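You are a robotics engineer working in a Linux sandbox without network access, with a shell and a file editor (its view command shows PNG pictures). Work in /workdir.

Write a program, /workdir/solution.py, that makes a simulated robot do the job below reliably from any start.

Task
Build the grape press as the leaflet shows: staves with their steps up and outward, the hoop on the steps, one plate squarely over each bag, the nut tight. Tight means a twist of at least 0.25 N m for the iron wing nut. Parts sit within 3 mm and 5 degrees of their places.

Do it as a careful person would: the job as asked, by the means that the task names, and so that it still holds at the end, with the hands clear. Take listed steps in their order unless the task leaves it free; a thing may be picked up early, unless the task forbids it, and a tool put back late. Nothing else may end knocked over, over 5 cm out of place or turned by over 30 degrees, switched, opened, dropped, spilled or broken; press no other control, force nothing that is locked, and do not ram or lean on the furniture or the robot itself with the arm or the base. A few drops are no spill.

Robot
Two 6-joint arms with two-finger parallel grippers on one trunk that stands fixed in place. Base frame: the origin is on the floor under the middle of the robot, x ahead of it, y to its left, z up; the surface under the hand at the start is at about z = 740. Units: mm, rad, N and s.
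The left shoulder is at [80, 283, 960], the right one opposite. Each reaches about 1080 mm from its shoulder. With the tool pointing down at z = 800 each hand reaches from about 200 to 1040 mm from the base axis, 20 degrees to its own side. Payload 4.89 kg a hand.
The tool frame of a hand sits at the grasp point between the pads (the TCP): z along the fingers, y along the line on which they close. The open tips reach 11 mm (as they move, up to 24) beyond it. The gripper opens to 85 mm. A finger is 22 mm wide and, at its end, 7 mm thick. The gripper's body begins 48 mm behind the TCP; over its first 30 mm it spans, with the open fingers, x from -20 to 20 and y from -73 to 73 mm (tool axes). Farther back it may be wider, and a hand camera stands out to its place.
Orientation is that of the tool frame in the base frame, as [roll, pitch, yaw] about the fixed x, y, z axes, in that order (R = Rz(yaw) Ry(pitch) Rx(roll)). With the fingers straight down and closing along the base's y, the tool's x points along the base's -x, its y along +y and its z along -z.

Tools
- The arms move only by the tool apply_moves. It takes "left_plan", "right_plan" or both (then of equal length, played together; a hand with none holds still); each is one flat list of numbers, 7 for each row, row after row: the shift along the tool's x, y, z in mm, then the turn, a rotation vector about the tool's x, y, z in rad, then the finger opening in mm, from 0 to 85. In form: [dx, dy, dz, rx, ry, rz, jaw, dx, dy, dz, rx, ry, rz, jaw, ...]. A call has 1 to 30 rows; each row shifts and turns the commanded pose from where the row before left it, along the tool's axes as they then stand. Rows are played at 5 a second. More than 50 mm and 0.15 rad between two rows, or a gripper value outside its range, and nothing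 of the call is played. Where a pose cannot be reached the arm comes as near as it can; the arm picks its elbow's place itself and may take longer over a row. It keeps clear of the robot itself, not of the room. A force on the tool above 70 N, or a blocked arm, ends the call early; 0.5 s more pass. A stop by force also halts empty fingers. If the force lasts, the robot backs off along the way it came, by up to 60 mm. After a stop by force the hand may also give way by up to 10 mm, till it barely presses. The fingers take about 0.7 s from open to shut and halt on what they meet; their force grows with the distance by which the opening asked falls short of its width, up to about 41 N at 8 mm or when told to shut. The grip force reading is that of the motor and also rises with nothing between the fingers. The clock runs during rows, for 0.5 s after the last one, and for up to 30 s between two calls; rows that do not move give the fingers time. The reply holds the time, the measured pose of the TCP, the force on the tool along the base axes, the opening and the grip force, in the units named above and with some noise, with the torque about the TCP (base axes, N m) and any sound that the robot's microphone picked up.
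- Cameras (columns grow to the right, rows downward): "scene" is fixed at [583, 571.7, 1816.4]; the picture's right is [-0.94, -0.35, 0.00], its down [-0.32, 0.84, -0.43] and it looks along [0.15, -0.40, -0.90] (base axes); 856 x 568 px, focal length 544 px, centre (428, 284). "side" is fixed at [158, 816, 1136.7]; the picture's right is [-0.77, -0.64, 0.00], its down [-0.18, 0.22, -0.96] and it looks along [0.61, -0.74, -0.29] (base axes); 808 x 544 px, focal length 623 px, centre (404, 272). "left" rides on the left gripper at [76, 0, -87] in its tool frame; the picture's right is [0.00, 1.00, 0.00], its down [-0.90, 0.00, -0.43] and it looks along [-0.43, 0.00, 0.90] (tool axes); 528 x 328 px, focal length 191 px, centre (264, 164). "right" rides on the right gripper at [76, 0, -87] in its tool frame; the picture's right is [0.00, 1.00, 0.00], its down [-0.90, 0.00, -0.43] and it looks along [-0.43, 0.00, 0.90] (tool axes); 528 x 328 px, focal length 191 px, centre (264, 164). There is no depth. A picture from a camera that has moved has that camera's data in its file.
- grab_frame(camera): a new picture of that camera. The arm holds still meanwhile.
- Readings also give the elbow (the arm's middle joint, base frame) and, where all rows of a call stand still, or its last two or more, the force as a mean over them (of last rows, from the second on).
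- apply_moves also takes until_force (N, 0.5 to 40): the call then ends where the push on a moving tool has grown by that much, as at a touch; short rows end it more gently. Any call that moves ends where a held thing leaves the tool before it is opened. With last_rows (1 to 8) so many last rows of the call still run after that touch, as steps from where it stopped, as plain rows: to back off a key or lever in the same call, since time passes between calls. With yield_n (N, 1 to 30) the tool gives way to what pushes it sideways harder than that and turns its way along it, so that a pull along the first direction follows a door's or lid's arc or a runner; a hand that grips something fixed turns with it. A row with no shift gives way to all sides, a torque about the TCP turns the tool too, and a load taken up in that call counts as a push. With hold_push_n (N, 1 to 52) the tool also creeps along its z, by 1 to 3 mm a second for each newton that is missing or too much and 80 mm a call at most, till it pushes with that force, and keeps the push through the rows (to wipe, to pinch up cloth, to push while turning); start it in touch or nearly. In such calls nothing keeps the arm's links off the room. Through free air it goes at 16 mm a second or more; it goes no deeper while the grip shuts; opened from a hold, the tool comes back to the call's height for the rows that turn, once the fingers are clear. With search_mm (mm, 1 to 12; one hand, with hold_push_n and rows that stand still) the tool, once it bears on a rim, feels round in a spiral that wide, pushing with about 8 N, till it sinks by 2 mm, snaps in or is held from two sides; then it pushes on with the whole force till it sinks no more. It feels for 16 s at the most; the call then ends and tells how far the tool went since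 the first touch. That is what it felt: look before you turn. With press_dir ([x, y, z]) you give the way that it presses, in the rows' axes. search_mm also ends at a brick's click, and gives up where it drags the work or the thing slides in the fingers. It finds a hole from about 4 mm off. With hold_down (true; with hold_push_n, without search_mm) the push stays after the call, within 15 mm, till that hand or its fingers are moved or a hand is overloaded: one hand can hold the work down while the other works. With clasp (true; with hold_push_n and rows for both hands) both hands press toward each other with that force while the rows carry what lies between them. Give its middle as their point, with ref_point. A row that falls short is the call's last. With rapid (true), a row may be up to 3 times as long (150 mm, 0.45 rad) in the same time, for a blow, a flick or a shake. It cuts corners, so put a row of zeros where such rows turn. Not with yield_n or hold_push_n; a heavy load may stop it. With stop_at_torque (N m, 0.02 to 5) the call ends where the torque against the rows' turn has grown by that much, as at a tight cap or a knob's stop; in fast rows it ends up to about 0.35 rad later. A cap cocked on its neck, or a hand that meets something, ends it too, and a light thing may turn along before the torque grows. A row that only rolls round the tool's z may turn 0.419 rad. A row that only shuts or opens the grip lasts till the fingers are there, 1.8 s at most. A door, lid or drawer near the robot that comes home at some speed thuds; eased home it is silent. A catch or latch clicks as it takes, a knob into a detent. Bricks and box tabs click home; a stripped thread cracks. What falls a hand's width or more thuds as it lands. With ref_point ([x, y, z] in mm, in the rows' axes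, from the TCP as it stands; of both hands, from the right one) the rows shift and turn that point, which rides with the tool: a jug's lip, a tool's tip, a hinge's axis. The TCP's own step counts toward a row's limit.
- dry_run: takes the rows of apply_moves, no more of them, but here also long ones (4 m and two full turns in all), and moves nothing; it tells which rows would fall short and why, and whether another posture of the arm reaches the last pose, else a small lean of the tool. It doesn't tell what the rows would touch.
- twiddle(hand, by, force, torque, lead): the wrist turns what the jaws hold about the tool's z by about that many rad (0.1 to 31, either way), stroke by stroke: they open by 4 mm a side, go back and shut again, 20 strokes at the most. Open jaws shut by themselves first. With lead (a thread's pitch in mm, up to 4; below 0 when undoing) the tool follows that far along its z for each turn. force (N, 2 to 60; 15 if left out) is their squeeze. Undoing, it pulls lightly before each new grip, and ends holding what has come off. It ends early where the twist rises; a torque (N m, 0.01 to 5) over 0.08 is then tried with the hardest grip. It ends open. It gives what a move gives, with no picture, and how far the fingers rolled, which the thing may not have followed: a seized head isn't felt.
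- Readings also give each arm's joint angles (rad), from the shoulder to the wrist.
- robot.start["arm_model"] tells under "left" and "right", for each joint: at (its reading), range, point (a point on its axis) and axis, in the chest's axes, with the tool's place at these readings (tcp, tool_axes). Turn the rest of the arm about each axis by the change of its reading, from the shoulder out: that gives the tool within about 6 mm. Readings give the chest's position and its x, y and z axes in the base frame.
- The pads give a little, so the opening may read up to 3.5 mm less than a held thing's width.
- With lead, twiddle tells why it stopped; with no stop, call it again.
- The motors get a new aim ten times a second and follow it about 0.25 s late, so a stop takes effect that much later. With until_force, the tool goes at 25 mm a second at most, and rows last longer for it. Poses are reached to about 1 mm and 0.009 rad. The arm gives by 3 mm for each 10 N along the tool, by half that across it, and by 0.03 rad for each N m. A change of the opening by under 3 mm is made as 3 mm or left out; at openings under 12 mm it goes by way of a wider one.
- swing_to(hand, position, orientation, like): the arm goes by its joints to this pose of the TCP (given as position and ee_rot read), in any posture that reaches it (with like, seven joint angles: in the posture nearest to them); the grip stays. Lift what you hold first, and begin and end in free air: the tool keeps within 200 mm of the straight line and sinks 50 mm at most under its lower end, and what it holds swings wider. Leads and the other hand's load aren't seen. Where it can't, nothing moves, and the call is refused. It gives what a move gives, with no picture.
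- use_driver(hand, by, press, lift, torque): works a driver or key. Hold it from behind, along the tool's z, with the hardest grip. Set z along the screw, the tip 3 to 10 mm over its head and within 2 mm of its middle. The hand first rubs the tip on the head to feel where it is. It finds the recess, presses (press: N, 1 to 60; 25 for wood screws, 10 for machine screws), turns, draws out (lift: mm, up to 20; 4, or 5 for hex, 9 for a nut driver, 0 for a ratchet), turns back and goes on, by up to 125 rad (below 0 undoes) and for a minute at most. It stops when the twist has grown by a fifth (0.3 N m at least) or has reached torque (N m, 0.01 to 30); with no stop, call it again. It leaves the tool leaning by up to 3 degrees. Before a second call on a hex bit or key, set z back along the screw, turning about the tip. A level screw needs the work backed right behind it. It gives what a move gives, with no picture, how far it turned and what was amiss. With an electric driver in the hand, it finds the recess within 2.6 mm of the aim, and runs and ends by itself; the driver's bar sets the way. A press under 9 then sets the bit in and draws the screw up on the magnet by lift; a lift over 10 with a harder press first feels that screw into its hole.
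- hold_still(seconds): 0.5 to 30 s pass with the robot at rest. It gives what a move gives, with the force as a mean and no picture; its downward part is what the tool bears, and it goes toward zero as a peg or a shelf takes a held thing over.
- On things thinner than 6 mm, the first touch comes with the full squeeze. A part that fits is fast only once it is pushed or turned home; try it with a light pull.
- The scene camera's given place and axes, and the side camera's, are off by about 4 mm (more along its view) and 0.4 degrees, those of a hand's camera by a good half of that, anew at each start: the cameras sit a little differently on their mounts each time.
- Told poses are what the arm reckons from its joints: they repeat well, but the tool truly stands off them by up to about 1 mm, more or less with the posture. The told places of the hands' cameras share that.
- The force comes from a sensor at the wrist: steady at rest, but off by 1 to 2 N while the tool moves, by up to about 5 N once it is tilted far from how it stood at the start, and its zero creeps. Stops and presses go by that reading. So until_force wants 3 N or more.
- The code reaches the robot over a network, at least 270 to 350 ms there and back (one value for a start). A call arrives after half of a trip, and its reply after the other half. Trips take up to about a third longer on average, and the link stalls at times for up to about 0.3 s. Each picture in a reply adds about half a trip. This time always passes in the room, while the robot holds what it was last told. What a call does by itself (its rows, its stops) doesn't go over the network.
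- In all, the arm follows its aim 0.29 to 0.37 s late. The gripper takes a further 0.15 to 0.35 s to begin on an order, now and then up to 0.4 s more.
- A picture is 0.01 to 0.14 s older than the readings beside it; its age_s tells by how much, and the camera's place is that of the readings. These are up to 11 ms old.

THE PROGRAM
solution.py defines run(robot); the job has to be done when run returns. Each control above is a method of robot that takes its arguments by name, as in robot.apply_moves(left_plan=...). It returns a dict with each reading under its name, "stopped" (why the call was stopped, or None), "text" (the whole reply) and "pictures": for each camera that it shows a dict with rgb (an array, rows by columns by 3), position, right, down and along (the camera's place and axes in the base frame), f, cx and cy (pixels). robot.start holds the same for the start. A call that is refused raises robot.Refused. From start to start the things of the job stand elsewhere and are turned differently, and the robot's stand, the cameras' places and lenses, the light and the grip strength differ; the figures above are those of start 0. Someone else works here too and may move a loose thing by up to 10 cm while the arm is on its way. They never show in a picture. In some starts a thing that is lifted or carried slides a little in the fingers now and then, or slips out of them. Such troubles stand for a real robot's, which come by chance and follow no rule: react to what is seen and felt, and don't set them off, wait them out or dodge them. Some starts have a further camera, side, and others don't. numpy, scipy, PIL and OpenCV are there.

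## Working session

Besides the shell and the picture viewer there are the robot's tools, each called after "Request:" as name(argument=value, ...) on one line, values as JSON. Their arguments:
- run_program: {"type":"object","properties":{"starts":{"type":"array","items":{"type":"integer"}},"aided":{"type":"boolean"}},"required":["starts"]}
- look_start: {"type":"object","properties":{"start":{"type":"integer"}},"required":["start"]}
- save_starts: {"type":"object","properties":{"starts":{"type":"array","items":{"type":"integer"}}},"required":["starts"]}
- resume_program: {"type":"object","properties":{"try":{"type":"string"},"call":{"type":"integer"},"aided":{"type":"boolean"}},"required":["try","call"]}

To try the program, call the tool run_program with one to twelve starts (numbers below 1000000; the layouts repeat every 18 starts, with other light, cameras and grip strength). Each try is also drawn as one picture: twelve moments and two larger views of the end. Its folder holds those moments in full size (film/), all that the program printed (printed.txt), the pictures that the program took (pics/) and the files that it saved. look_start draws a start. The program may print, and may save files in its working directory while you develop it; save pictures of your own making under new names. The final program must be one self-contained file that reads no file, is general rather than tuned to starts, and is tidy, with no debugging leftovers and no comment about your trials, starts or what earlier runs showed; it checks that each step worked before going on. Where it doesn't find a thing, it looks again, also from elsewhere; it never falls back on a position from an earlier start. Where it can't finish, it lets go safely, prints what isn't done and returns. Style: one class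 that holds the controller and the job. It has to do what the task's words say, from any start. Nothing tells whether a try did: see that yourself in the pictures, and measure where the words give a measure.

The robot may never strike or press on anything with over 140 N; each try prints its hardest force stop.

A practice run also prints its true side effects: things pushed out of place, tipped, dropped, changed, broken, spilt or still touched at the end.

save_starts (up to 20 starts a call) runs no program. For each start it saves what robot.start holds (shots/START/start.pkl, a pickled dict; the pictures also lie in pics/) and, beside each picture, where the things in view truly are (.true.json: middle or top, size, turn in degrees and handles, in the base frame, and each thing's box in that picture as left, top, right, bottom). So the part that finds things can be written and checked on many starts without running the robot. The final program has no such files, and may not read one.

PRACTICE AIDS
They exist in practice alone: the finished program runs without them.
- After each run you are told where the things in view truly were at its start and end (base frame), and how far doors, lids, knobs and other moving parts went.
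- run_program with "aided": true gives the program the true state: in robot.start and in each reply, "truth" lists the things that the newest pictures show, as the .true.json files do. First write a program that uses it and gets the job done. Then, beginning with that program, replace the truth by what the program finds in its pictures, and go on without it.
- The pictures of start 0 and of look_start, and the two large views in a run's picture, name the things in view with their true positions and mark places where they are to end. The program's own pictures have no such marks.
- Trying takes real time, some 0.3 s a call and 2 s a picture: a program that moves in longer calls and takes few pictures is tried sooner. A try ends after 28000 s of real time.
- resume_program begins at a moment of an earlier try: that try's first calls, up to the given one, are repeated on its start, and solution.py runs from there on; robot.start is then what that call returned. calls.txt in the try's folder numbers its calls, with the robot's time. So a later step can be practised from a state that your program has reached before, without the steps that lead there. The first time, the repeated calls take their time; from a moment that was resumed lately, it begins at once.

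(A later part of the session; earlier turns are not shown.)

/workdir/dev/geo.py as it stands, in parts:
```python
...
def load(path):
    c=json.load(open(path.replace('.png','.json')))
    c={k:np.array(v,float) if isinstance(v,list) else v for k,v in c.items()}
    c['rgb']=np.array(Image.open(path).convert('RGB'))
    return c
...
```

```bash
cd /workdir && cat src/e_job.py
```

```text
# ---------------------------------------------------------------- the job

# Where a hand looks from: ahead of the press, to its own side, over the table, and its yaw.
SURVEY_POSES = ((-60, 430, 370, 0), (-10, 190, 370, 0), (-60, 0, 235, 1.0), (-60, 0, 235, -1.7),
                (-60, 0, 235, -2.95), (-60, 0, 150, -0.3))


class Trouble(Exception):
    """A step did not go as planned."""


class PressBuilder:
    """Drives the two arms and builds the press."""

    def __init__(self, robot):
        self.robot, self.reading = robot, dict(robot.start)
        self.aim = {hand: self.tool(hand) for hand in HANDS}
        self.jaw = dict.fromkeys(HANDS, 85)
        self.camera_error, self.press_for, self.table = {}, {}, None
        self.mount = {hand: inv(self.tool(hand)) @ make_view(robot.start["pictures"][hand]).told
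                      for hand in HANDS}
        self.things, self.press, self.load = [], None, None

    # ------------------------------------------------------------ moving

    def tool(self, hand):
        turn = Rotation.from_euler("xyz", self.reading[hand + "_ee_rot"])
        return frame(self.reading[hand + "_position"], turn.as_rotvec())

    def play(self, hand, poses, **options):
        """Moves through the poses, a row each; tells why it stopped early, if it did."""
        for first in range(0, len(poses), 30):
            rows = []
            for pose in poses[first:first + 30]:
                step = inv(self.aim[hand]) @ pose
                rows += [*step[:3, 3], *turn_of(step), self.jaw[hand]]
                self.aim[hand] = pose
            plan = {hand + "_plan": [float(value) for value in rows]}
            self.reading.update(self.robot.apply_moves(**plan, **options))
            if self.reading["stopped"] or "hold_push_n" in options:
                self.resume(hand)
                return self.reading["stopped"]
        return None

    def resume(self, hand):
        """Brings the tracked aim, which rows only shift, in line with where the hand rests."""
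        off = inv(self.aim[hand]) @ self.tool(hand)
        shift, turn = off[:3, 3], turn_of(off)
        self.aim[hand] = self.aim[hand] @ frame(shift * (1 if norm(shift) > 1.2 else 0.5),
                                                turn * (1 if norm(turn) > 0.014 else 0.2))

    def line(self, hand, goal, speed=20.0, **options):
        """Moves straight to the goal, by at most speed mm a row."""
        start = self.aim[hand]
        distance, angle = gap(start, goal)
        count = int(max(distance / speed, angle / 0.1) * 1.4) + 1
        shares = np.arange(1, count + 1) / count
        shares -= 0.06 * np.sin(2 * PI * shares)
        return self.play(hand, [blend(start, goal, share) for share in shares] + [goal], **options)

    def set_jaw(self, hand, opening):
        self.jaw[hand] = opening
        self.play(hand, [self.aim[hand]])
        return self.reading[hand + "_gripper_width"]

    def others(self, *left_out):
        return [thing for thing in self.things if all(thing is not other for other in left_out)]

    def travel(self, hand, goal):
        """Goes to the goal on a clear way, with what the hand holds."""
        load = self.load if self.load and self.load.hand == hand else None
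        cloud = gripper(load.family.width if load else self.jaw[hand]).cloud
        if load:
            cloud = np.vstack([cloud, apply(load.offset, thinned(load.thing.shape.cloud, 4))])

        def risk(tools):
            if not load:
                return np.zeros(1)
            middles = (tools @ load.offset)[:, :3] @ (*load.thing.shape.middle, 1)
            beyond = (middles[:, :2] @ self.table[:, :2].T + self.table[:, 2]).max(axis=1)
            return 2 * ramp(beyond, -20, 20) + ramp(middles[:, 2] - TABLE, 100, 400)

        layers = relief(self.others(load.thing) if load else self.things)
        legs = route(hand, self.aim[hand], goal, layers, cloud, risk)
        if legs is None:
            raise Trouble("there is no clear way for the arm")
        for leg in legs:
            poses = paced(hand, leg, 36 if load else 45)
            stopped = self.play(hand, poses + poses[-1:] * (leg is legs[-1]))
            if stopped:
                raise Trouble(f"the arm was stopped: {stopped}")
        self.resume(hand)

    def park(self, hand):
        rest = pointing_down((430, 480 * SIDE[hand], TABLE + 370))
        if gap(self.aim[hand], rest)[0] > 5:
            self.travel(hand, rest)

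    # ------------------------------------------------------------ looking

    def view_of(self, camera, picture):
        """A picture with its camera's true place, and with the robot masked out."""
        view = make_view(picture)
        view.camera = camera
        for hand in HANDS:
            solids = gripper(int(np.clip(self.reading[hand + "_gripper_width"], 0, 85))).solids
            tool = self.tool(hand)
            if hand == camera:
                view.tool, view.told = tool, tool @ self.mount[hand]
                view.pose = view.told @ self.camera_error.get(hand, np.eye(4))
                mask_out(view, view.free, [apply(tool, solid) for solid in solids[:12]],
                         2 if hand in self.camera_error else 5)
            else:
                balls = postures(hand, joints_for(hand, [tool])[0])[1][0]
                mask_out(view, view.free, [apply(tool, solid) for solid in solids]
                         + [ball + 68 * BALL for ball in balls], 3)
        return view

    def look(self, camera):
        return self.view_of(camera, self.robot.grab_frame(camera=camera)["pictures"][camera])

    def look_from(self, hand, pose):
        self.travel(hand, pose)
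        return self.look(hand)

    def find(self, kind, views, low, high):
        """Adds the things of a kind that the views show, and tells how many it found."""
        part, found = PARTS[kind], []
        rest = [unexplained(view, self.things) for view in views]
        for score, pose in search(rest, model(kind), np.eye(4), part.cuts, low, high, part.yaws,
                                  part.count + 2):
            hand = "left" if pose[1, 3] > self.press.pose[1, 3] else "right"
            near = [view for view in views if view.camera == hand]
            for turn in (0, PI) if kind == "rack" and score > 0.5 else (0,):
                group = [make_thing(kind, pose @ yawed(turn))]
                for slot in range(6) if kind == "rack" and score > 0.5 else ():
                    group.append(make_thing(
                        "stave", group[0].pose @ frame(((slot - 2.5) * RACK_PITCH, 0, RACK_FLOOR))))
                    group[-1].rack = group[0]
                share, _ = fit_pose(near, group, self.things,
                                    (8, 8, 0, 0, 0, 0.15 * (len(part.yaws) > 1)))
                found.append((score + share, group))
        taken = []
        for merit, group in sorted(found, key=lambda item: -item[0]):
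            if (merit > 0.9 and len(taken) < part.count
                    and all(gap(group[0].pose, pose)[0] > 30 for pose in taken)):
                taken.append(group[0].pose)
                self.things += group
        return len(taken)

    def survey(self):
        """Finds the press, calibrates both hand cameras on it, and finds all other things."""
        views = [self.view_of(*item) for item in self.robot.start["pictures"].items()]
        _, pose = search(views, model("rim"), np.eye(4), [57], (450, -350), (1050, 350), [0])[0]
        middle = pose[:3, 3]
        clutter = make_shape([("wood", box((-250, 180), (-600, 600), (0, 110)))], 12)
        fixed = [make_thing("press", pose), make_thing("spindle", pose)]
        self.press, self.things = fixed[0], fixed + [Record(shape=clutter, pose=pose)]
        views = [view for view in views if view.camera not in HANDS]
        self.park("right")
        for hand in HANDS:
            side = SIDE[hand]
            poses = [pointing_down(middle + (ahead, aside * side, height), yaw * side)
                     for ahead, aside, height, yaw in SURVEY_POSES]
            own = [self.look_from(hand, pose) for pose in poses]
            pose = search(own, model("rim"), np.eye(4), [57], middle[:2] - 150,
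                          middle[:2] + 150, [0])[0][1]
            for thing in fixed:
                thing.pose = pose
            self.camera_error[hand] = calibrate(own, fixed)
            self.press_for[hand] = self.press.pose
            views += own
            self.park(hand)
        views.append(self.look("scene"))
        self.things = fixed
        for kind, part in PARTS.items():
            if part.count:
                self.find(kind, views, middle[:2] - (230, 640), middle[:2] + (520, 640))
        feet = np.vstack([apply(thing.pose, thing.shape.cloud)[:, :2] for thing in self.things])
        self.table = ConvexHull(feet).equations

    def confirm(self, view, thing):
        """Corrects a resting thing's pose from a close view; tells whether it is there."""
        group = [thing]
        if thing.rack:
            group = [thing.rack] + [other for other in self.things if other.rack is thing.rack]
        before = [member.pose for member in group]
        turn = 0 if thing.kind == "block" else 0.06
        share, seen = fit_pose([view], group, self.others(*group), (4, 4, 0, 0, 0, turn))
        if thing.rack:
            share, seen = fit_pose([view], [thing], self.others(thing), [0] * 6, reaches=[1.5])
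        print("confirm", thing.kind, round(share, 2), round(seen), np.round(gap(before[0], group[0].pose), 3))
        if share < 0.45:
            for member, pose in zip(group, before):
                member.pose = pose
        return share >= 0.45

    # ------------------------------------------------------------ picking and placing

    def transfer(self, thing, start, goals, rise, layers):
        """The cheapest way to take a thing from a pose to one of the goals, or None."""
        best = None
        for hand, family in itertools.product(HANDS, grips(thing.kind)):
            taking = grip_costs(hand, family, start, layers, family.costs)
            for goal in goals if np.isfinite(taking).any() else ():
                costs = grip_costs(hand, family, goal, layers, taking, rise)
                turns = (joints_for(hand, start @ family.poses)[0]
                         - joints_for(hand, goal @ family.poses)[0])[:, 5]
                costs += 0.05 * np.abs(turns) + 0.3 * (SIDE[hand] * (start - goal)[1, 3] < 0)
                if costs.min() < (best.cost if best else np.inf):
                    best = Record(thing=thing, hand=hand, family=family, goal=goal, rise=rise,
                                  grip=family.poses[costs.argmin()], cost=costs.min())
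        return best

    def free_spots(self, thing, layers):
        """Places on the table with room for the thing, those near it and the press first."""
        middle, reach = self.press.pose[:3, 3], norm(np.ptp(thing.shape.cloud, axis=0)[:2]) / 2
        spots = middle + box(range(-200, 301, 20), range(-560, 561, 20), [0])
        disc = lathe([(radius, 32) for radius in np.linspace(0, reach, 6)], circle(16))
        inside = (spots[:, :2] @ self.table[:, :2].T + self.table[:, 2]).max(axis=1) < -reach - 25
        spots = spots[inside & (room(layers, spots[:, None] + disc) >= 32)]
        spots = spots[np.argsort(norm(spots - middle, axis=1) + norm(spots - (450, 0, TABLE), axis=1)
                                 + norm(spots - thing.pose[:3, 3], axis=1))]
        chosen = []
        for spot in spots:
            if all(norm(spot - other) > 70 for other in chosen):
                chosen.append(spot)
        return chosen[:10]

    def relay(self, thing, goals, rise, layers):
        """The way to a spot on the table from which a new grip reaches a goal, or None."""
        centred = frame(-thing.shape.middle * (1, 1, 0))
        best, best_cost = None, np.inf
        for count, spot in enumerate(self.free_spots(thing, layers)):
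            for yaw in circle(8) if count < 3 or not best else ():
                rest = frame(spot, (0, 0, yaw)) @ centred
                first = self.transfer(thing, thing.pose, [rest], LIFT, layers)
                second = first and self.transfer(thing, rest, goals, rise, layers)
                if second and first.cost + second.cost < best_cost:
                    best, best_cost = first, first.cost + second.cost
        return best

    def pick(self, move):
        hand, thing, back = move.hand, move.thing, frame((0, 0, -BACK_OFF))
        self.park(HANDS[hand == "left"])
        self.jaw[hand] = move.family.opening + SPARE
        if not self.confirm(self.look_from(hand, thing.pose @ move.grip @ back), thing):
            raise Trouble(f"the {thing.kind} is not where it was")
        tool = thing.pose @ move.grip
        self.line(hand, tool @ back @ frame((0, 0, 8)))
        if self.line(hand, tool, until_force=8):
            raise Trouble(f"the fingers met something on the way to the {thing.kind}")
        width = self.set_jaw(hand, 0)
        if not -5 < width - move.family.width < 3:
            raise Trouble(f"the fingers did not close on the {thing.kind}")
        move.offset = inv(self.tool(hand)) @ thing.pose
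        move.offset[1, 3] = inv(move.grip)[1, 3]
        self.load, thing.rack = move, None
        self.line(hand, lifted(self.aim[hand], LIFT), 10)

    def inspect_load(self, view):
        """Corrects how the held thing sits between the pads."""
        load = self.load
        thing = load.thing
        thing.pose = view.tool @ load.offset
        pads = view.tool @ frame((0, 0, finger_tip(load.family.width) - 8))
        share, seen = fit_pose([view], [thing], self.others(thing), (0.4, 0.03, 0.4, 0.0005, 0.01, 0.002),
                               pads)
        d = inv(pads) @ thing.pose @ inv(load.offset) @ inv(view.tool) @ pads
        print("inspect", thing.kind, round(share, 2), round(seen), d[:3, 3], np.degrees(turn_of(d)))
        if share > 0.4:
            load.offset = inv(view.tool) @ thing.pose

    def press_shift(self, view):
        """How far the press is seen to stand from where it is known to be."""
        group = [make_thing(thing.kind, self.press_for[view.camera]) for thing in self.things[:2]]
        share, seen = fit_pose([view], group, self.things[2:], (0.15, 0.15, 0, 0, 0, 0),
                               reaches=(2.5, 1.5))
        print("press", round(share, 2), round(seen), (group[0].pose - self.press_for[view.camera])[:2, 3])
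        return group[0].pose @ inv(self.press.pose)

    def seat(self):
        load = self.load
        hand = load.hand
        self.travel(hand, lifted(load.goal, load.rise) @ inv(load.offset))
        for attempt in range(3):
            view = self.look(hand)
            self.inspect_load(view)
            goal = self.press_shift(view) @ load.goal if load.final else load.goal
            tool = goal @ inv(load.offset)
            self.line(hand, lifted(tool, load.rise - 2))
            miss = (self.tool(hand) @ load.offset - goal)[:3, 3] * (0.7, 0.7, 0)
            self.play(hand, [frame(-miss) @ self.aim[hand]])
            self.line(hand, frame(-miss) @ lifted(tool, -10), until_force=13 if load.thing.kind == "stave" else 8)
            height = (self.tool(hand) - tool)[2, 3]
            print("seat height", round(height, 2), "miss", miss, "end", (inv(goal) @ self.tool(hand) @ load.offset)[:3, 3])
            if height < 5:
                load.thing.pose = goal
                return
            self.line(hand, lifted(tool, load.rise))
        raise Trouble(f"the {load.thing.kind} does not go into its place")

    def release(self):
        load, self.load = self.load, None
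        self.set_jaw(load.hand, load.family.opening)
        self.line(load.hand, self.aim[load.hand] @ frame((0, 0, -BACK_OFF)))

    def choose(self, kind, goals):
        """The next move that brings a loose part of the kind to the goals, or nearer."""
        loose = [thing for thing in self.things if thing.kind == kind and thing.place is None]
        loose.sort(key=lambda thing: gap(thing.pose, goals[0])[0])
        rise, moves = PARTS[kind].hover, []
        for thing in loose:
            if len(moves) < 3:
                move = self.transfer(thing, thing.pose, goals, rise, relief(self.others(thing)))
                moves += [move] if move else []
        for move in sorted(moves, key=lambda move: move.cost):
            move.final = True
            return move
        for thing in loose:
            move = self.relay(thing, goals, rise, relief(self.others(thing)))
            if move:
                move.final = False
                return move
        raise Trouble(f"no grip takes a {kind} to its place")

    def install(self, kind, goals):
        goals = [self.press.pose @ goal for goal in goals]
        for _ in range(3):
            move = self.choose(kind, goals)
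            g = move.grip
            print("MOVE", kind, move.hand, move.thing.pose[:3, 3], move.goal[:3, 3], "w", move.family.width,
                  "grip", g[:3, 3], g[:3, 2], "cam", g[:3, 0], "cost", round(move.cost, 2), move.final)
            self.pick(move)
            self.seat()
            self.release()
            self.confirm(self.look(move.hand), move.thing)
            if move.final:
                move.thing.place = move.goal
                return

    def build(self):
        self.survey()
        for kind in ("bag", "stave", "hoop", "plate", "block"):
            for goals in places(kind):
                self.install(kind, goals)


def run(robot):
    PressBuilder(robot).build()
```

```bash
cd /workdir && for f in dev/hook.py dev/snap.py dev/mkres.py dev/base.py dev/t_plan.py dev/t_look.py dev/t_find.py dev/x_nut3.py; do echo "#### $f"; cat $f; done; ls runs shots | head -80
```

```text
#### dev/hook.py

# ---- dev hook
import pickle as _pk, time as _time, traceback as _tb
np.set_printoptions(precision=2,suppress=True,linewidth=200)
class _Spy:
    def __init__(s,r):
        s.r=r;s.start=r.start;s.Refused=r.Refused;s.n=0;s.log=[];s.owner=None;s.t0=_time.time()
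        s.keep('start',{},r.start)
    def keep(s,name,kw,o):
        d={k:v for k,v in o.items() if k!='pictures'}
        d['pictures']={c:{k:v for k,v in p.items() if k!='rgb'} for c,p in o.get('pictures',{}).items()}
        s.log.append((name,kw,d))
    def __getattr__(s,name):
        f=getattr(s.r,name)
        def g(**kw):
            s.n+=1
            try: o=f(**kw)
            except s.Refused as e:
                print(f'#{s.n} REFUSED {name} {e}');s.log.append((name,kw,str(e)));raise
            s.keep(name,kw,o)
            if name!='grab_frame' and name!='dry_run':
                h='left' if 'left_plan' in kw or kw.get('hand')=='left' else 'right'
                n=len(kw.get(h+'_plan',[]))//7;opt={k:v for k,v in kw.items() if 'plan' not in k}
                extra=[l for l in o['text'].splitlines() if (l.split(':')[0] not in s.start or l.startswith('sound')) and 'joints allow' not in l]
                print(f"#{s.n} t{o['t']:.0f} {h[0]} n{n}",np.array(o[h+'_position']).round(1),'F',o[h+'_force'],'w',o[h+'_gripper_width'],o[h+'_grasp_force'],opt or '',o['stopped'] or '',' | '.join(extra)[:260])
            else: print(f'#{s.n} {name}',kw.get('camera',''))
            return o
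        return g
_install=PressBuilder.install
def _snap_install(self,kind,goals):
    n=self.robot.n;open(f'state_{n:04d}.pkl','wb').write(snapshot(self));print('==== STEP',kind,'after call',n)
    return _install(self,kind,goals)
PressBuilder.install=_snap_install
_look=PressBuilder.look
def _snap_look(self,camera):
    if self.table is not None: open(f'look_{self.robot.n+1:04d}.pkl','wb').write(snapshot(self))
    return _look(self,camera)
PressBuilder.look=_snap_look
_run=run
def run(robot):
    spy=_Spy(robot)
    try: (globals().get('dev_run') or _run)(spy)
    except Exception: _tb.print_exc(file=__import__('sys').stdout)
    finally:
        _pk.dump(spy.log,open('log.pkl','wb'))
        print('real time',round(_time.time()-spy.t0),'cpu',round(_time.process_time()))
        print(' '*2500)
#### dev/snap.py

import pickle as _pk, io as _io
KINDS_=('press','spindle','stave','rack','bag','hoop','plate','block','nut','leaflet','jug')
def snapshot(b):
    ids={id(model(k)):k for k in KINDS_}
    class P(_pk.Pickler):
        def persistent_id(s,o): return ids.get(id(o))
    f=_io.BytesIO();d={k:v for k,v in vars(b).items() if k!='robot' and not callable(v)}
    d['reading']={k:v for k,v in d['reading'].items() if k!='pictures'}
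    P(f).dump(d);return f.getvalue()
def restore(b,data):
    class U(_pk.Unpickler):
        def persistent_load(s,k): return model(k)
    vars(b).update(U(_io.BytesIO(data)).load())
#### dev/mkres.py
# mkres.py statefile  -> dev/res.py with the state embedded
import sys,base64,zlib
d=base64.b64encode(zlib.compress(open(sys.argv[1],'rb').read())).decode()
open('/workdir/dev/res.py','w').write(f'''
def resumed(robot):
    import base64,zlib
    b=PressBuilder.__new__(PressBuilder);restore(b,zlib.decompress(base64.b64decode("{d}")));b.robot=robot
    b.reading.update({{k:v for k,v in robot.start.items() if k!='pictures'}});return b
''')
print(len(d))
#### dev/base.py
import pickle,sys,time,json,glob,os
exec(''.join(open(f).read() for f in sorted(glob.glob('/workdir/src/*.py'))))
np.set_printoptions(precision=2,suppress=True,linewidth=200)
sys.path.insert(0,'/workdir/dev')
from eng import sheet
from geo import load
def tool_of(d,h): return frame(d[h+'_position'],Rotation.from_euler('xyz',d[h+'_ee_rot']).as_rotvec())
def start(s): return pickle.load(open(f'/workdir/shots/{s}/start.pkl','rb'))
def overlay(v,things,scale=3,crop=None,rot=True,others=()):
    im=cv2.resize(np.clip(v.image,0,255).astype(np.uint8),None,fx=scale,fy=scale,interpolation=cv2.INTER_CUBIC);allp=[]
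    for t in things:
        m=match_edges(v,t,[o for o in list(things)+list(others) if o is not t],1.5)
        if not m: continue
        px=project(v,apply(t.pose,m.points));allp.append(px)
        for q,h,o in zip(px,m.hit,m.outline):
            cv2.circle(im,tuple(int(round(x*16)) for x in (q+.5)*scale-.5),14,((0,255,0) if o else (0,255,255)) if h else (255,0,255) if o else (255,255,0),-1,cv2.LINE_AA,4)
    if crop is True and allp:
        a=np.vstack(allp);crop=[*np.maximum(a.min(0)-12,0),*(a.max(0)+12)]
    if crop and crop is not True: im=im[int(crop[1]*scale):int(crop[3]*scale),int(crop[0]*scale):int(crop[2]*scale)]
    return im[::-1,::-1] if rot else im
def load_log(run):
    L=pickle.load(open(f'/workdir/runs/{run}/log.pkl','rb'))
    files={}
    for f in sorted(glob.glob(f'/workdir/runs/{run}/pics/*.png')):
        files.setdefault(os.path.basename(f)[4:-4],[]).append(f)
    for name,kw,d in L:
        if isinstance(d,str): continue
        for c,p in d['pictures'].items():
            k=[f for f in files[c] if np.abs(np.array(json.load(open(f[:-3]+'json'))['position'])-p['position']).max()<0.06][0]
            files[c].remove(k);p['rgb']=cv2.imread(k)[...,::-1].copy();p['file']=k
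    return L
class Replay:
    class Refused(Exception): pass
    def __init__(s,run,at=0):
        s.L=load_log(run);s.start=s.L[0][2];s.n=at
    def __getattr__(s,name):
        def g(**kw):
            s.n+=1
            assert s.L[s.n][0]==name,(s.n,s.L[s.n][0],name)
            return s.L[s.n][2]
        return g
def views_of(run,b=None):
    r=Replay(run);b=b or PressBuilder(r);vs=[]
    for n,(name,kw,d) in enumerate(r.L):
        if isinstance(d,str): continue
        b.reading.update(d)
        for c,p in d['pictures'].items():
            v=b.view_of(c,p);v.n=n;v.rgb=p['rgb'];vs.append(v)
    return b,vs
def truth(s):
    return json.load(open(glob.glob(f'/workdir/shots/{s%18}/pics/*scene.true.json')[0]))
def world(run):
    f=f'/workdir/dev/cache_{run}.pkl'
    r=Replay(run);b=PressBuilder(r)
    if os.path.exists(f): restore(b,pickle.load(open(f,'rb')));return b
    pics=[(n,kw['camera']) for n,(name,kw,d) in enumerate(r.L) if name=='grab_frame']
    def look(c):
        n,cc=pics.pop(0);assert cc==c;b.reading.update(r.L[n-1][2]);return b.view_of(c,r.L[n][2]['pictures'][c])
    b.travel=lambda *a:None;b.look=look;b.survey();del b.travel,b.look
    pickle.dump(snapshot(b),open(f,'wb'));return b
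exec(open('/workdir/dev/snap.py').read())
_L={}
def at_look(run,n):
    "controller state just before look call n, and that view"
    if run not in _L: _L.clear();_L[run]=Replay(run)
    r=_L[run];b=PressBuilder.__new__(PressBuilder);restore(b,open(f'/workdir/runs/{run}/look_{n:04d}.pkl','rb').read())
    name,kw,d=r.L[n];assert name=='grab_frame';c=kw['camera'];v=b.view_of(c,d['pictures'][c]);v.rgb=d['pictures'][c]['rgb'];return b,v
#### dev/t_plan.py
exec(open('base.py').read())
for run in sorted(glob.glob('../runs/00[78]_*'))[int(sys.argv[1]):int(sys.argv[2])]:
    run=run[8:];t0=time.time();b=world(run);print(run,[t.kind for t in b.things if t.kind!='stave'],len(b.things),f'{time.time()-t0:.0f}s')
    for kind in ("bag", "stave", "hoop", "plate", "block","nut"):
        for goals in places(kind):
            t0=time.time();goals=[b.press.pose@g for g in goals]
            for _ in range(2):
                m=b.choose(kind,goals);g=m.grip
                if kind not in('stave','bag') or m.cost>1.5 and kind!='bag' or not m.final: print('  ',kind,m.hand,m.thing.pose[:2,3].round(),m.goal[:2,3].round(),'w',m.family.width,g[:3,3].round(),g[:3,2],'cam',g[:3,0],f'{m.cost:.2f} {time.time()-t0:.1f}s','' if m.final else 'RELAY')
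                m.thing.pose=m.goal;m.thing.rack=None
                if m.final: m.thing.place=m.goal;break
#### dev/t_look.py
exec(open('/workdir/dev/base.py').read())
CROP=eval(os.environ.get("CROP","(130,40,400,328)"));run=sys.argv[1];ims=[]
for n in map(int,sys.argv[2:]):
    b,v=at_look(run,n)
    if b.load: b.inspect_load(v)
    ims.append(overlay(v,[t for t in b.things if t.kind not in('leaflet','jug')],float(os.environ.get("SC",3)),CROP,rot=False))
sheet(ims,W=1640)
#### dev/t_find.py
exec(open('base.py').read())
CUTS={'rack':[19],'block':[10,24],'plate':[11,35],'bag':[8,42],'hoop':[3,13],'nut':[10,20],'leaflet':[4],'jug':[40,120]}
N={'rack':2,'bag':2,'plate':2}
Y={'rack':circle(120)[:60]+PI/2,'bag':circle(48),'hoop':circle(72)[:36],'plate':circle(48),'block':[0],'nut':circle(48)[:24],'leaflet':np.radians(np.arange(-40,41,2)),'jug':[0]}
ims=[]
for run in sorted(glob.glob('../runs/00[78]_*'))[int(sys.argv[1]):int(sys.argv[2])]:
    run=run[8:];b,vs=views_of(run);s=int(run.split('start')[1]);tr=truth(s)
    tr=tr['things'] if isinstance(tr,dict) else tr
    sc,pose=search(vs,model('press'),np.eye(4),[44],(450,-350),(1050,350),[0])[0]
    known=[make_thing('press',pose),make_thing('spindle',pose)];near=[]
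    for h in HANDS:
        hv=[v for v in vs if v.camera==h]
        e=calibrate(hv[-6:],known);hv[0].pose=hv[0].told@e;near+=hv[1:]
    print(run)
    m=pose[:2,3]
    for k in ('rack','bag'):
        t0=time.time()
        use=near
        cands=search([unexplained(v,known) for v in vs],model(k),np.eye(4),CUTS[k],m+(-220,-640),m+(500,640),Y[k],N.get(k,1)+2)
        o=[];res=[]
        for sc,p in cands:
            for flip in ((0,PI) if k=='rack' else (0,)):
                g=[make_thing(k,p@yawed(flip))]
                if k=='rack': g+=[make_thing('stave',g[0].pose@frame(((i-2.5)*46,0,6))) for i in range(6)]
                sh,n=fit_pose(near[:6] if p[1,3]>m[1] else near[6:],g,known,(8,8,0,0,0,0.0 if k in('block','jug') else .15))
                res.append((sc+sh,g));o.append(f'{sc:.2f}+{sh:.2f}({n:.0f},{gap(p@yawed(flip),g[0].pose)[0]:.0f})')
        res.sort(key=lambda r:-r[0]);new=[];err=[]
        for _,g in res:
            if len(new)<N.get(k,1) and all(gap(g[0].pose,x[0].pose)[0]>30 for x in new): new.append(g)
        for g in new:
            known+=g
            for t in g[-1:]:
                c=apply(t.pose,t.shape.middle);d=[np.array(x['centre'])-c for x in tr];i=np.argmin(norm(d,axis=1))
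                err.append(f"{d[i][:2].round(1)} {(tr[i]['yaw']-np.degrees(yaw_of(t.pose))+45)%90-45:.1f}" if norm(d[i])<20 else f'@{t.pose[:2,3]-m} {np.degrees(yaw_of(t.pose)):.0f}')
        if k=='bag': print(' ',k,' '.join(o),err,f'{time.time()-t0:.1f}s')
    ims+=[overlay(near[i],[t for t in known if t.kind in('bag','hoop','nut')],1.4,others=known) for i in(0,6)]
sheet(ims,W=1500)
#### dev/x_nut3.py
def dev_run(robot):
    b=resumed(robot);h='right';nut=[t for t in b.things if t.kind=='nut'][0];grip=pointing_down((0,0,7+finger_tip(32)),PI/2)
    def st(tag):
        p=b.tool(h)@inv(grip)
        print('RES',tag,'nut',(p[:3,3]-b.press.pose[:3,3]).round(2),'yaw',round(np.degrees(yaw_of(p)),1),'F',b.reading[h+'_force'],'T',b.reading[h+'_wrist_torque'],b.reading[h+'_gripper_width'])
    def roll(a,step=0.4,**o):
        n=int(abs(a)/step)+1
        return b.play(h,[b.aim[h]@yawed(a*(i+1)/n) for i in range(n)],**o)
    def see():
        z=nut.pose[2,3];y=yaw_of(nut.pose);s=fit_pose([b.look(h)],[nut],b.others(nut),(0,0,2,0,0,0.2),axes=nut.pose);print('RES see',z-740,nut.pose[2,3]-740,np.degrees([y,yaw_of(nut.pose)]),s)
    see()
    for k in range(6):
        opts=[nut.pose@yawed(a)@grip for a in (0,PI)]
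        tool=max(opts,key=lambda t:joints_for(h,[t])[0][0,5])
        spin=joints_for(h,[tool])[0][0,5]-joints_for(h,[b.aim[h]])[0][0,5]
        roll(-spin);b.line(h,lifted(tool,30));b.line(h,tool,until_force=6);b.set_jaw(h,0);st('regrip')
        y0=yaw_of(b.tool(h))
        if k<2: s=roll(PI,0.4,stop_at_torque=0.3);st('stroke')
        else:
            for j in range(18):
                s=roll(PI/18,0.1);st('part')
                if b.reading[h+'_wrist_torque'][2]>0.7: s=True;break
        a=(y0-yaw_of(b.tool(h))+1)%(2*PI)-1
        nut.pose=nut.pose@frame((0,0,-2*a/2/PI),(0,0,-a))
        b.set_jaw(h,42);b.line(h,lifted(b.aim[h],36))
        see()
        if s: break
runs:
002_start1
003_start0
004_start0
005_start0
006_start0
006_start1
007_start0
008_start1
008_start11
008_start13
008_start16
008_start2
008_start5
008_start6
008_start9
009_start0
009_start2
010_start0
011_start0
011_start16
011_start2
011_start9
012_start16
012_start2
013_start16
014_start16
015_start16

shots:
0
1
10
11
12
13
14
15
16
17
2
3
4
5
6
7
8
9
```

View /workdir/start0/pics/000_scene.png

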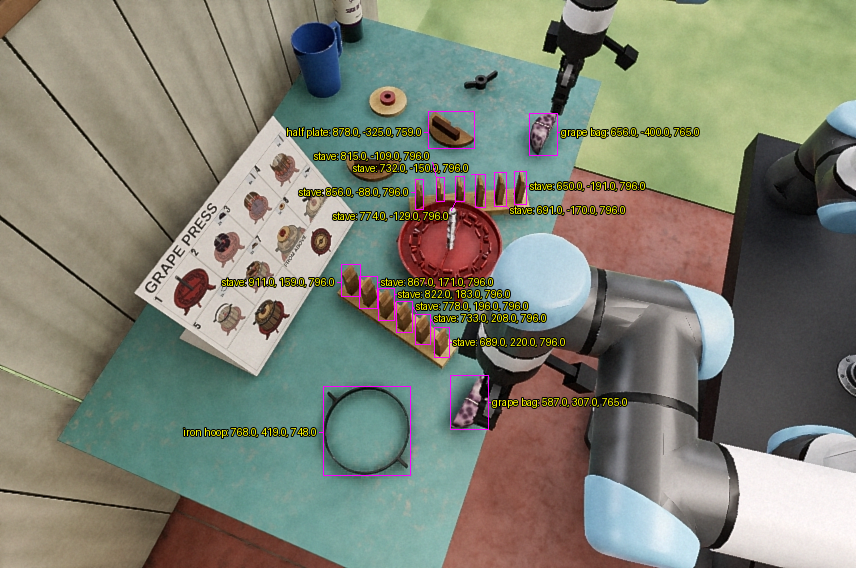

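```bash
cd /workdir && for r in 011_start2 011_start16 011_start0 011_start9; do echo $r; grep -h "^inspect" runs/$r/printed.txt | awk '{printf "%s:%s(%s) ", substr($2,1,2),$3,$4}'; echo; grep -h "^confirm" runs/$r/printed.txt | awk '{printf "%s:%s(%s) ", substr($2,1,2),$3,$4}'; echo; done; grep -n -B3 -A2 "left the tool" runs/01[0-5]*/printed.txt | cut -c1-260
```

```text
011_start2
ba:0.65(69) ba:0.6(70) st:0.68(76) st:0.84(77) st:0.83(78) st:0.82(77) st:0.79(75) st:0.84(77) st:0.77(77) st:0.74(52) st:0.69(77) st:0.83(77) st:0.77(75) st:0.61(50) ho:0.66(195) pl:0.78(97) pl:0.67(97) bl:0.76(96) 
ba:0.81(98) ba:0.67(98) ba:0.79(99) ba:0.72(100) st:0.83(87) st:0.81(94) st:0.75(85) st:0.81(91) st:0.85(86) st:0.74(93) st:0.82(86) st:0.83(92) st:0.85(87) st:0.73(93) st:0.8(86) st:0.83(93) st:0.85(87) st:0.81(93) st:0.85(85) st:0.74(72) st:0.85(87) st:0.75(93) st:0.82(87) st:0.79(93) st:0.79(85) st:0.77(92) st:0.76(86) st:0.75(70) ho:0.93(242) ho:0.61(148) pl:0.84(126) pl:0.62(54) pl:0.79(132) pl:0.72(52) bl:0.77(111) bl:0.37(100) 
011_start16
ba:0.7(69) ba:0.58(71) st:0.84(78) st:0.73(77) st:0.81(76) st:0.83(77) st:0.82(77) st:0.77(78) st:0.84(77) st:0.68(48) st:0.83(77) st:0.72(51) st:0.74(77) st:0.56(50) ho:0.59(194) pl:0.75(85) pl:0.76(99) bl:0.83(94) 
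ba:0.8(97) ba:0.71(96) ba:0.75(93) ba:0.67(94) st:0.85(86) st:0.82(95) st:0.72(88) st:0.75(92) st:0.85(87) st:0.82(93) st:0.68(86) st:0.79(93) st:0.83(85) st:0.8(95) st:0.74(87) st:0.8(87) st:0.85(88) st:0.8(94) st:0.85(86) st:0.64(71) st:0.8(88) st:0.81(95) st:0.83(87) st:0.74(73) st:0.76(85) st:0.71(92) st:0.85(86) st:0.68(73) ho:0.92(240) ho:0.51(139) pl:0.79(94) pl:0.81(87) pl:0.84(132) pl:0.76(53) bl:0.89(128) bl:0.85(107) 
011_start0

ba:0.27(98) 
011_start9
ba:0.66(67) ba:0.0(64) ba:0.1(64) ba:0.14(64) 
ba:0.79(93) ba:0.78(93) ba:0.79(93) 
runs/011_start9/printed.txt-60-#50 t134 l n2 [631.4 282.5 819.4] F [0.2, -2.1, -1.9] w 58.4 0.0   
runs/011_start9/printed.txt-61-#51 t137 l n4 [617.6 273.2 781.6] F [0.2, -2.2, -1.6] w 58.4 0.1 {'until_force': 8}  
runs/011_start9/printed.txt-62-#52 t139 l n1 [617.1 273.5 781.7] F [-0.8, -2.3, 1.3] w 42.8 27.5   left_mean force: [-0.4, -2.41, -0.04] | right_mean force: [0.24, -0.11, 0.59]
runs/011_start9/printed.txt:63:#53 t141 l n5 [616.8 273.7 806.3] F [-0.2, -1.8, -2.3] w 35.6 7.5  stopped in row 5 (left hand): the held thing left the tool; the commanded pose is now the measured one stopped in row 5 (left hand): the held thing left the tool;
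runs/011_start9/printed.txt-64-#54 t144 l n8 [617.3 273.6 946.4] F [0.1, -2.7, -3.5] w 35.2 28.3   
runs/011_start9/printed.txt-65-#55 t148 l n13 [628.2 -45.6 950.9] F [0.9, -0.7, -4.3] w 35.2 28.1   
--
runs/012_start2/printed.txt-111-#87 t220 r n2 [880.4  29.  820.2] F [0.3, -0.1, 0.8] w 27.9 0.0   
runs/012_start2/printed.txt-112-#88 t223 r n4 [896.1  22.9 782.1] F [-0.4, -0.3, 1.2] w 27.9 0.0 {'until_force': 8}  
runs/012_start2/printed.txt-113-#89 t225 r n1 [896.1  22.9 782.2] F [-0.1, -0.4, 1.2] w 16.0 40.7   left_mean force: [0.96, -0.56, 0.05] | right_mean force: [-0.5, -0.29, 1.46]
runs/012_start2/printed.txt:114:#90 t226 r n5 [896.   22.6 807.2] F [-0.4, -0.5, -0.3] w 0.0 32.6  stopped in row 5 (right hand): the held thing left the tool; the commanded pose is now the measured one stopped in row 5 (right hand): the held thing left the to
runs/012_start2/printed.txt-115-#91 t232 r n22 [ 614.2   79.7 1036.9] F [-0.5, -1.0, -0.5] w 0.0 32.0   
runs/012_start2/printed.txt-116-#92 t234 r n6 [614.7  80.3 976.7] F [-0.1, -0.8, 0.3] w 0.0 31.7   
--
runs/012_start2/printed.txt-164-#121 t297 r n4 [ 670.2 -414.7  766.1] F [-0.2, -0.6, 0.5] w 49.2 0.0 {'until_force': 8}  
runs/012_start2/printed.txt-165-#122 t299 r n1 [ 670.2 -414.8  766.1] F [0.0, -0.8, 0.3] w 30.4 40.3   left_mean force: [0.93, -0.42, -1.07] | right_mean force: [-0.15, -0.69, 0.48]
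runs/012_start2/printed.txt-166-#123 t301 r n5 [ 670.  -414.9  791.4] F [0.4, -0.1, -2.1] w 30.4 40.8   
runs/012_start2/printed.txt:167:#124 t305 r n19 [729.1 -57.  924.4] F [0.1, -0.5, 0.2] w 0.0 32.9  stopped in row 14 (right hand): the held thing left the tool; the commanded pose is now the measured one heard: thud | stopped in row 14 (right hand): the held t
runs/012_start2/printed.txt-168-Traceback (most recent call last):
runs/012_start2/printed.txt-169-  File "solution.py", line 1172, in run
--
runs/012_start2/printed.txt-174-    ~~~~~~~~^^^^^^^^^^^^^^^^^^^^^^^^^^^^^^^^^^^^^^^^^^^^^^^^^^^^^^^^
runs/012_start2/printed.txt-175-  File "solution.py", line 857, in travel
runs/012_start2/printed.txt-176-    raise Trouble(f"the arm was stopped: {stopped}")
runs/012_start2/printed.txt:177:<run_path>.Trouble: the arm was stopped: stopped in row 14 (right hand): the held thing left the tool; the commanded pose is now the measured one
runs/012_start2/printed.txt-178-real time 397 cpu 21
runs/012_start2/printed.txt-179-                                                                                                                                                                                                                                    
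```

```bash
cd /workdir && sed -n 60,100p runs/011_start2/printed.txt | cut -c1-200; python - <<'E'
import pickle
L=pickle.load(open('/workdir/runs/011_start2/log.pkl','rb'))
print([k for k in L[70][2]]);print([ (n,len(d.get('truth',[])),list(d['pictures'])) for n,(a,k,d) in enumerate(L[68:80],68)])
print(L[70][2].get('truth',[None])[:2])
E
```

```text
confirm bag 0.79 99 [1.13 0.  ]
#51 t135 l n2 [487.9 183.3 815. ] F [0.7, -1.0, 0.1] w 58.3 0.0   
#52 t138 l n4 [486.8 158.4 780.5] F [-0.2, -0.8, -0.2] w 58.3 0.0 {'until_force': 8}  
#53 t140 l n1 [486.8 158.5 780.6] F [0.7, -0.7, 0.2] w 43.1 40.8   left_mean force: [0.43, -0.79, 0.29] | right_mean force: [-0.02, 0.19, 0.11]
#54 t143 l n5 [487.5 158.2 805.6] F [0.2, -1.7, -2.6] w 43.1 40.1   
#55 t146 l n5 [487.4 158.1 866.2] F [0.1, -1.7, -2.4] w 43.1 40.4   
#56 t153 l n30 [532.4 124.7 986. ] F [-1.2, 1.1, -1.3] w 42.8 39.7   
#57 t154 l n2 [535.3 119.7 999.3] F [-0.8, 1.2, -1.9] w 42.8 39.3   
#58 t157 l n8 [566.   71.1 864.6] F [-0.6, 0.8, -0.2] w 42.8 39.9   
#59 t159 l n5 [610.8  71.3 849. ] F [-0.7, 0.8, -0.8] w 42.8 39.6   
#60 grab_frame left
inspect bag 0.6 70 [0.45 0.   0.15] [-0.    0.34  0.03]
press 0.73 218 [-0.1   0.38]
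#61 t161 l n2 [610.9  71.2 847.8] F [-0.4, 0.0, -1.6] w 42.8 39.6   
#62 t162 l n1 [610.8  70.3 847.6] F [-1.2, 0.3, -1.2] w 42.8 38.8   
#63 t164 l n4 [610.7  69.7 826.5] F [-0.3, 0.8, 0.5] w 42.8 39.4 {'until_force': 8} stopped in row 4 (left hand): the force on the tool changed by as much as was asked; the commanded pose now lies on 
seat height 1.0 miss [0.3  0.27 0.  ] end [-0.22  0.66  1.2 ]
#64 t166 l n1 [610.7  69.7 826.5] F [-0.9, 1.1, 0.1] w 52.1 0.0   left_mean force: [-0.49, 1.34, 0.28] | right_mean force: [-0.49, 0.44, 0.35]
#65 t168 l n5 [611.   40.6 866.8] F [-0.3, 1.1, -0.1] w 52.1 0.1   
#66 grab_frame left
confirm bag 0.72 100 [0.91 0.02]
==== STEP stave after call 66
MOVE stave right [739.66 -40.71 746.  ] [723.79  80.13 785.  ] w 8 grip [ -3.    -0.   103.75] [ 0.  0. -1.] cam [-0. -1. -0.] cost 0.58 True
#67 t171 l n4 [642.6  72.6 882. ] F [0.2, 1.4, -0.2] w 52.1 0.0   
#68 t176 l n20 [ 428.3  478.4 1110.7] F [0.3, -0.4, -0.1] w 52.1 0.0   
#69 t181 r n20 [742.1 -38.7 901.3] F [-0.5, -0.4, 0.1] w 23.2 0.1   
#70 grab_frame right
confirm stave 0.83 87 [0.59 0.  ]
#71 t183 r n2 [742.5 -41.1 891.9] F [-0.2, 0.5, 0.4] w 23.2 0.1   
#72 t186 r n4 [742.7 -40.2 850.1] F [-0.1, -0.4, 0.3] w 23.2 0.1 {'until_force': 8}  
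#73 t188 r n1 [742.7 -40.2 850.1] F [-0.1, -0.1, 0.4] w 8.0 40.4   left_mean force: [-0.27, 0.14, -0.46] | right_mean force: [-0.14, -0.03, 0.4]
#74 t190 r n5 [743.1 -40.5 874.9] F [0.7, 0.0, 0.5] w 8.0 40.9   
#75 t192 r n5 [743.1 -40.7 945.3] F [0.8, 0.1, -0.5] w 8.0 40.5   
#76 t199 r n30 [720.7  80.2 914.7] F [-0.3, -0.5, -0.1] w 8.0 40.7   
#77 t200 r n1 [720.6  80.2 914.8] F [-0.1, -0.4, 0.0] w 8.0 40.5   left_mean force: [-0.17, 0.11, -0.58] | right_mean force: [-0.27, -0.35, 0.11]
#78 grab_frame right
inspect stave 0.68 76 [0.01 0.01 0.04] [-0.01  0.28  0.04]
press 0.8 254 [-0.14 -0.11]
#79 t202 r n2 [720.1  80.9 910. ] F [0.0, -0.3, -0.3] w 8.0 40.5   
#80 t203 r n1 [720.8  80.  910. ] F [-0.2, -0.3, -0.4] w 8.0 40.6   
#81 t206 r n4 [720.7  80.3 889.2] F [0.3, -0.6, 1.8] w 8.0 40.9 {'until_force': 13} stopped in row 4 (right hand): the force on the tool changed by as much as was asked; the commanded pose now lies on
['stopped', 'text', 'taken', 'truth', 'pictures']
[(68, 16, []), (69, 16, []), (70, 16, ['right']), (71, 16, []), (72, 16, []), (73, 16, []), (74, 16, []), (75, 16, []), (76, 16, []), (77, 16, []), (78, 16, ['right']), (79, 16, [])]
[{'name': 'stave', 'centre': [554.0, 306.0, 796.0], 'size': [14.0, 29.0, 100.0], 'yaw': 177.0, 'tilt': 0, 'foot_top_z': [746.0, 846.0]}, {'name': 'stave', 'centre': [600.0, 304.0, 796.0], 'size': [14.0, 29.0, 100.0], 'yaw': 177.0, 'tilt': 0, 'foot_top_z': [746.0, 846.0]}]
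```

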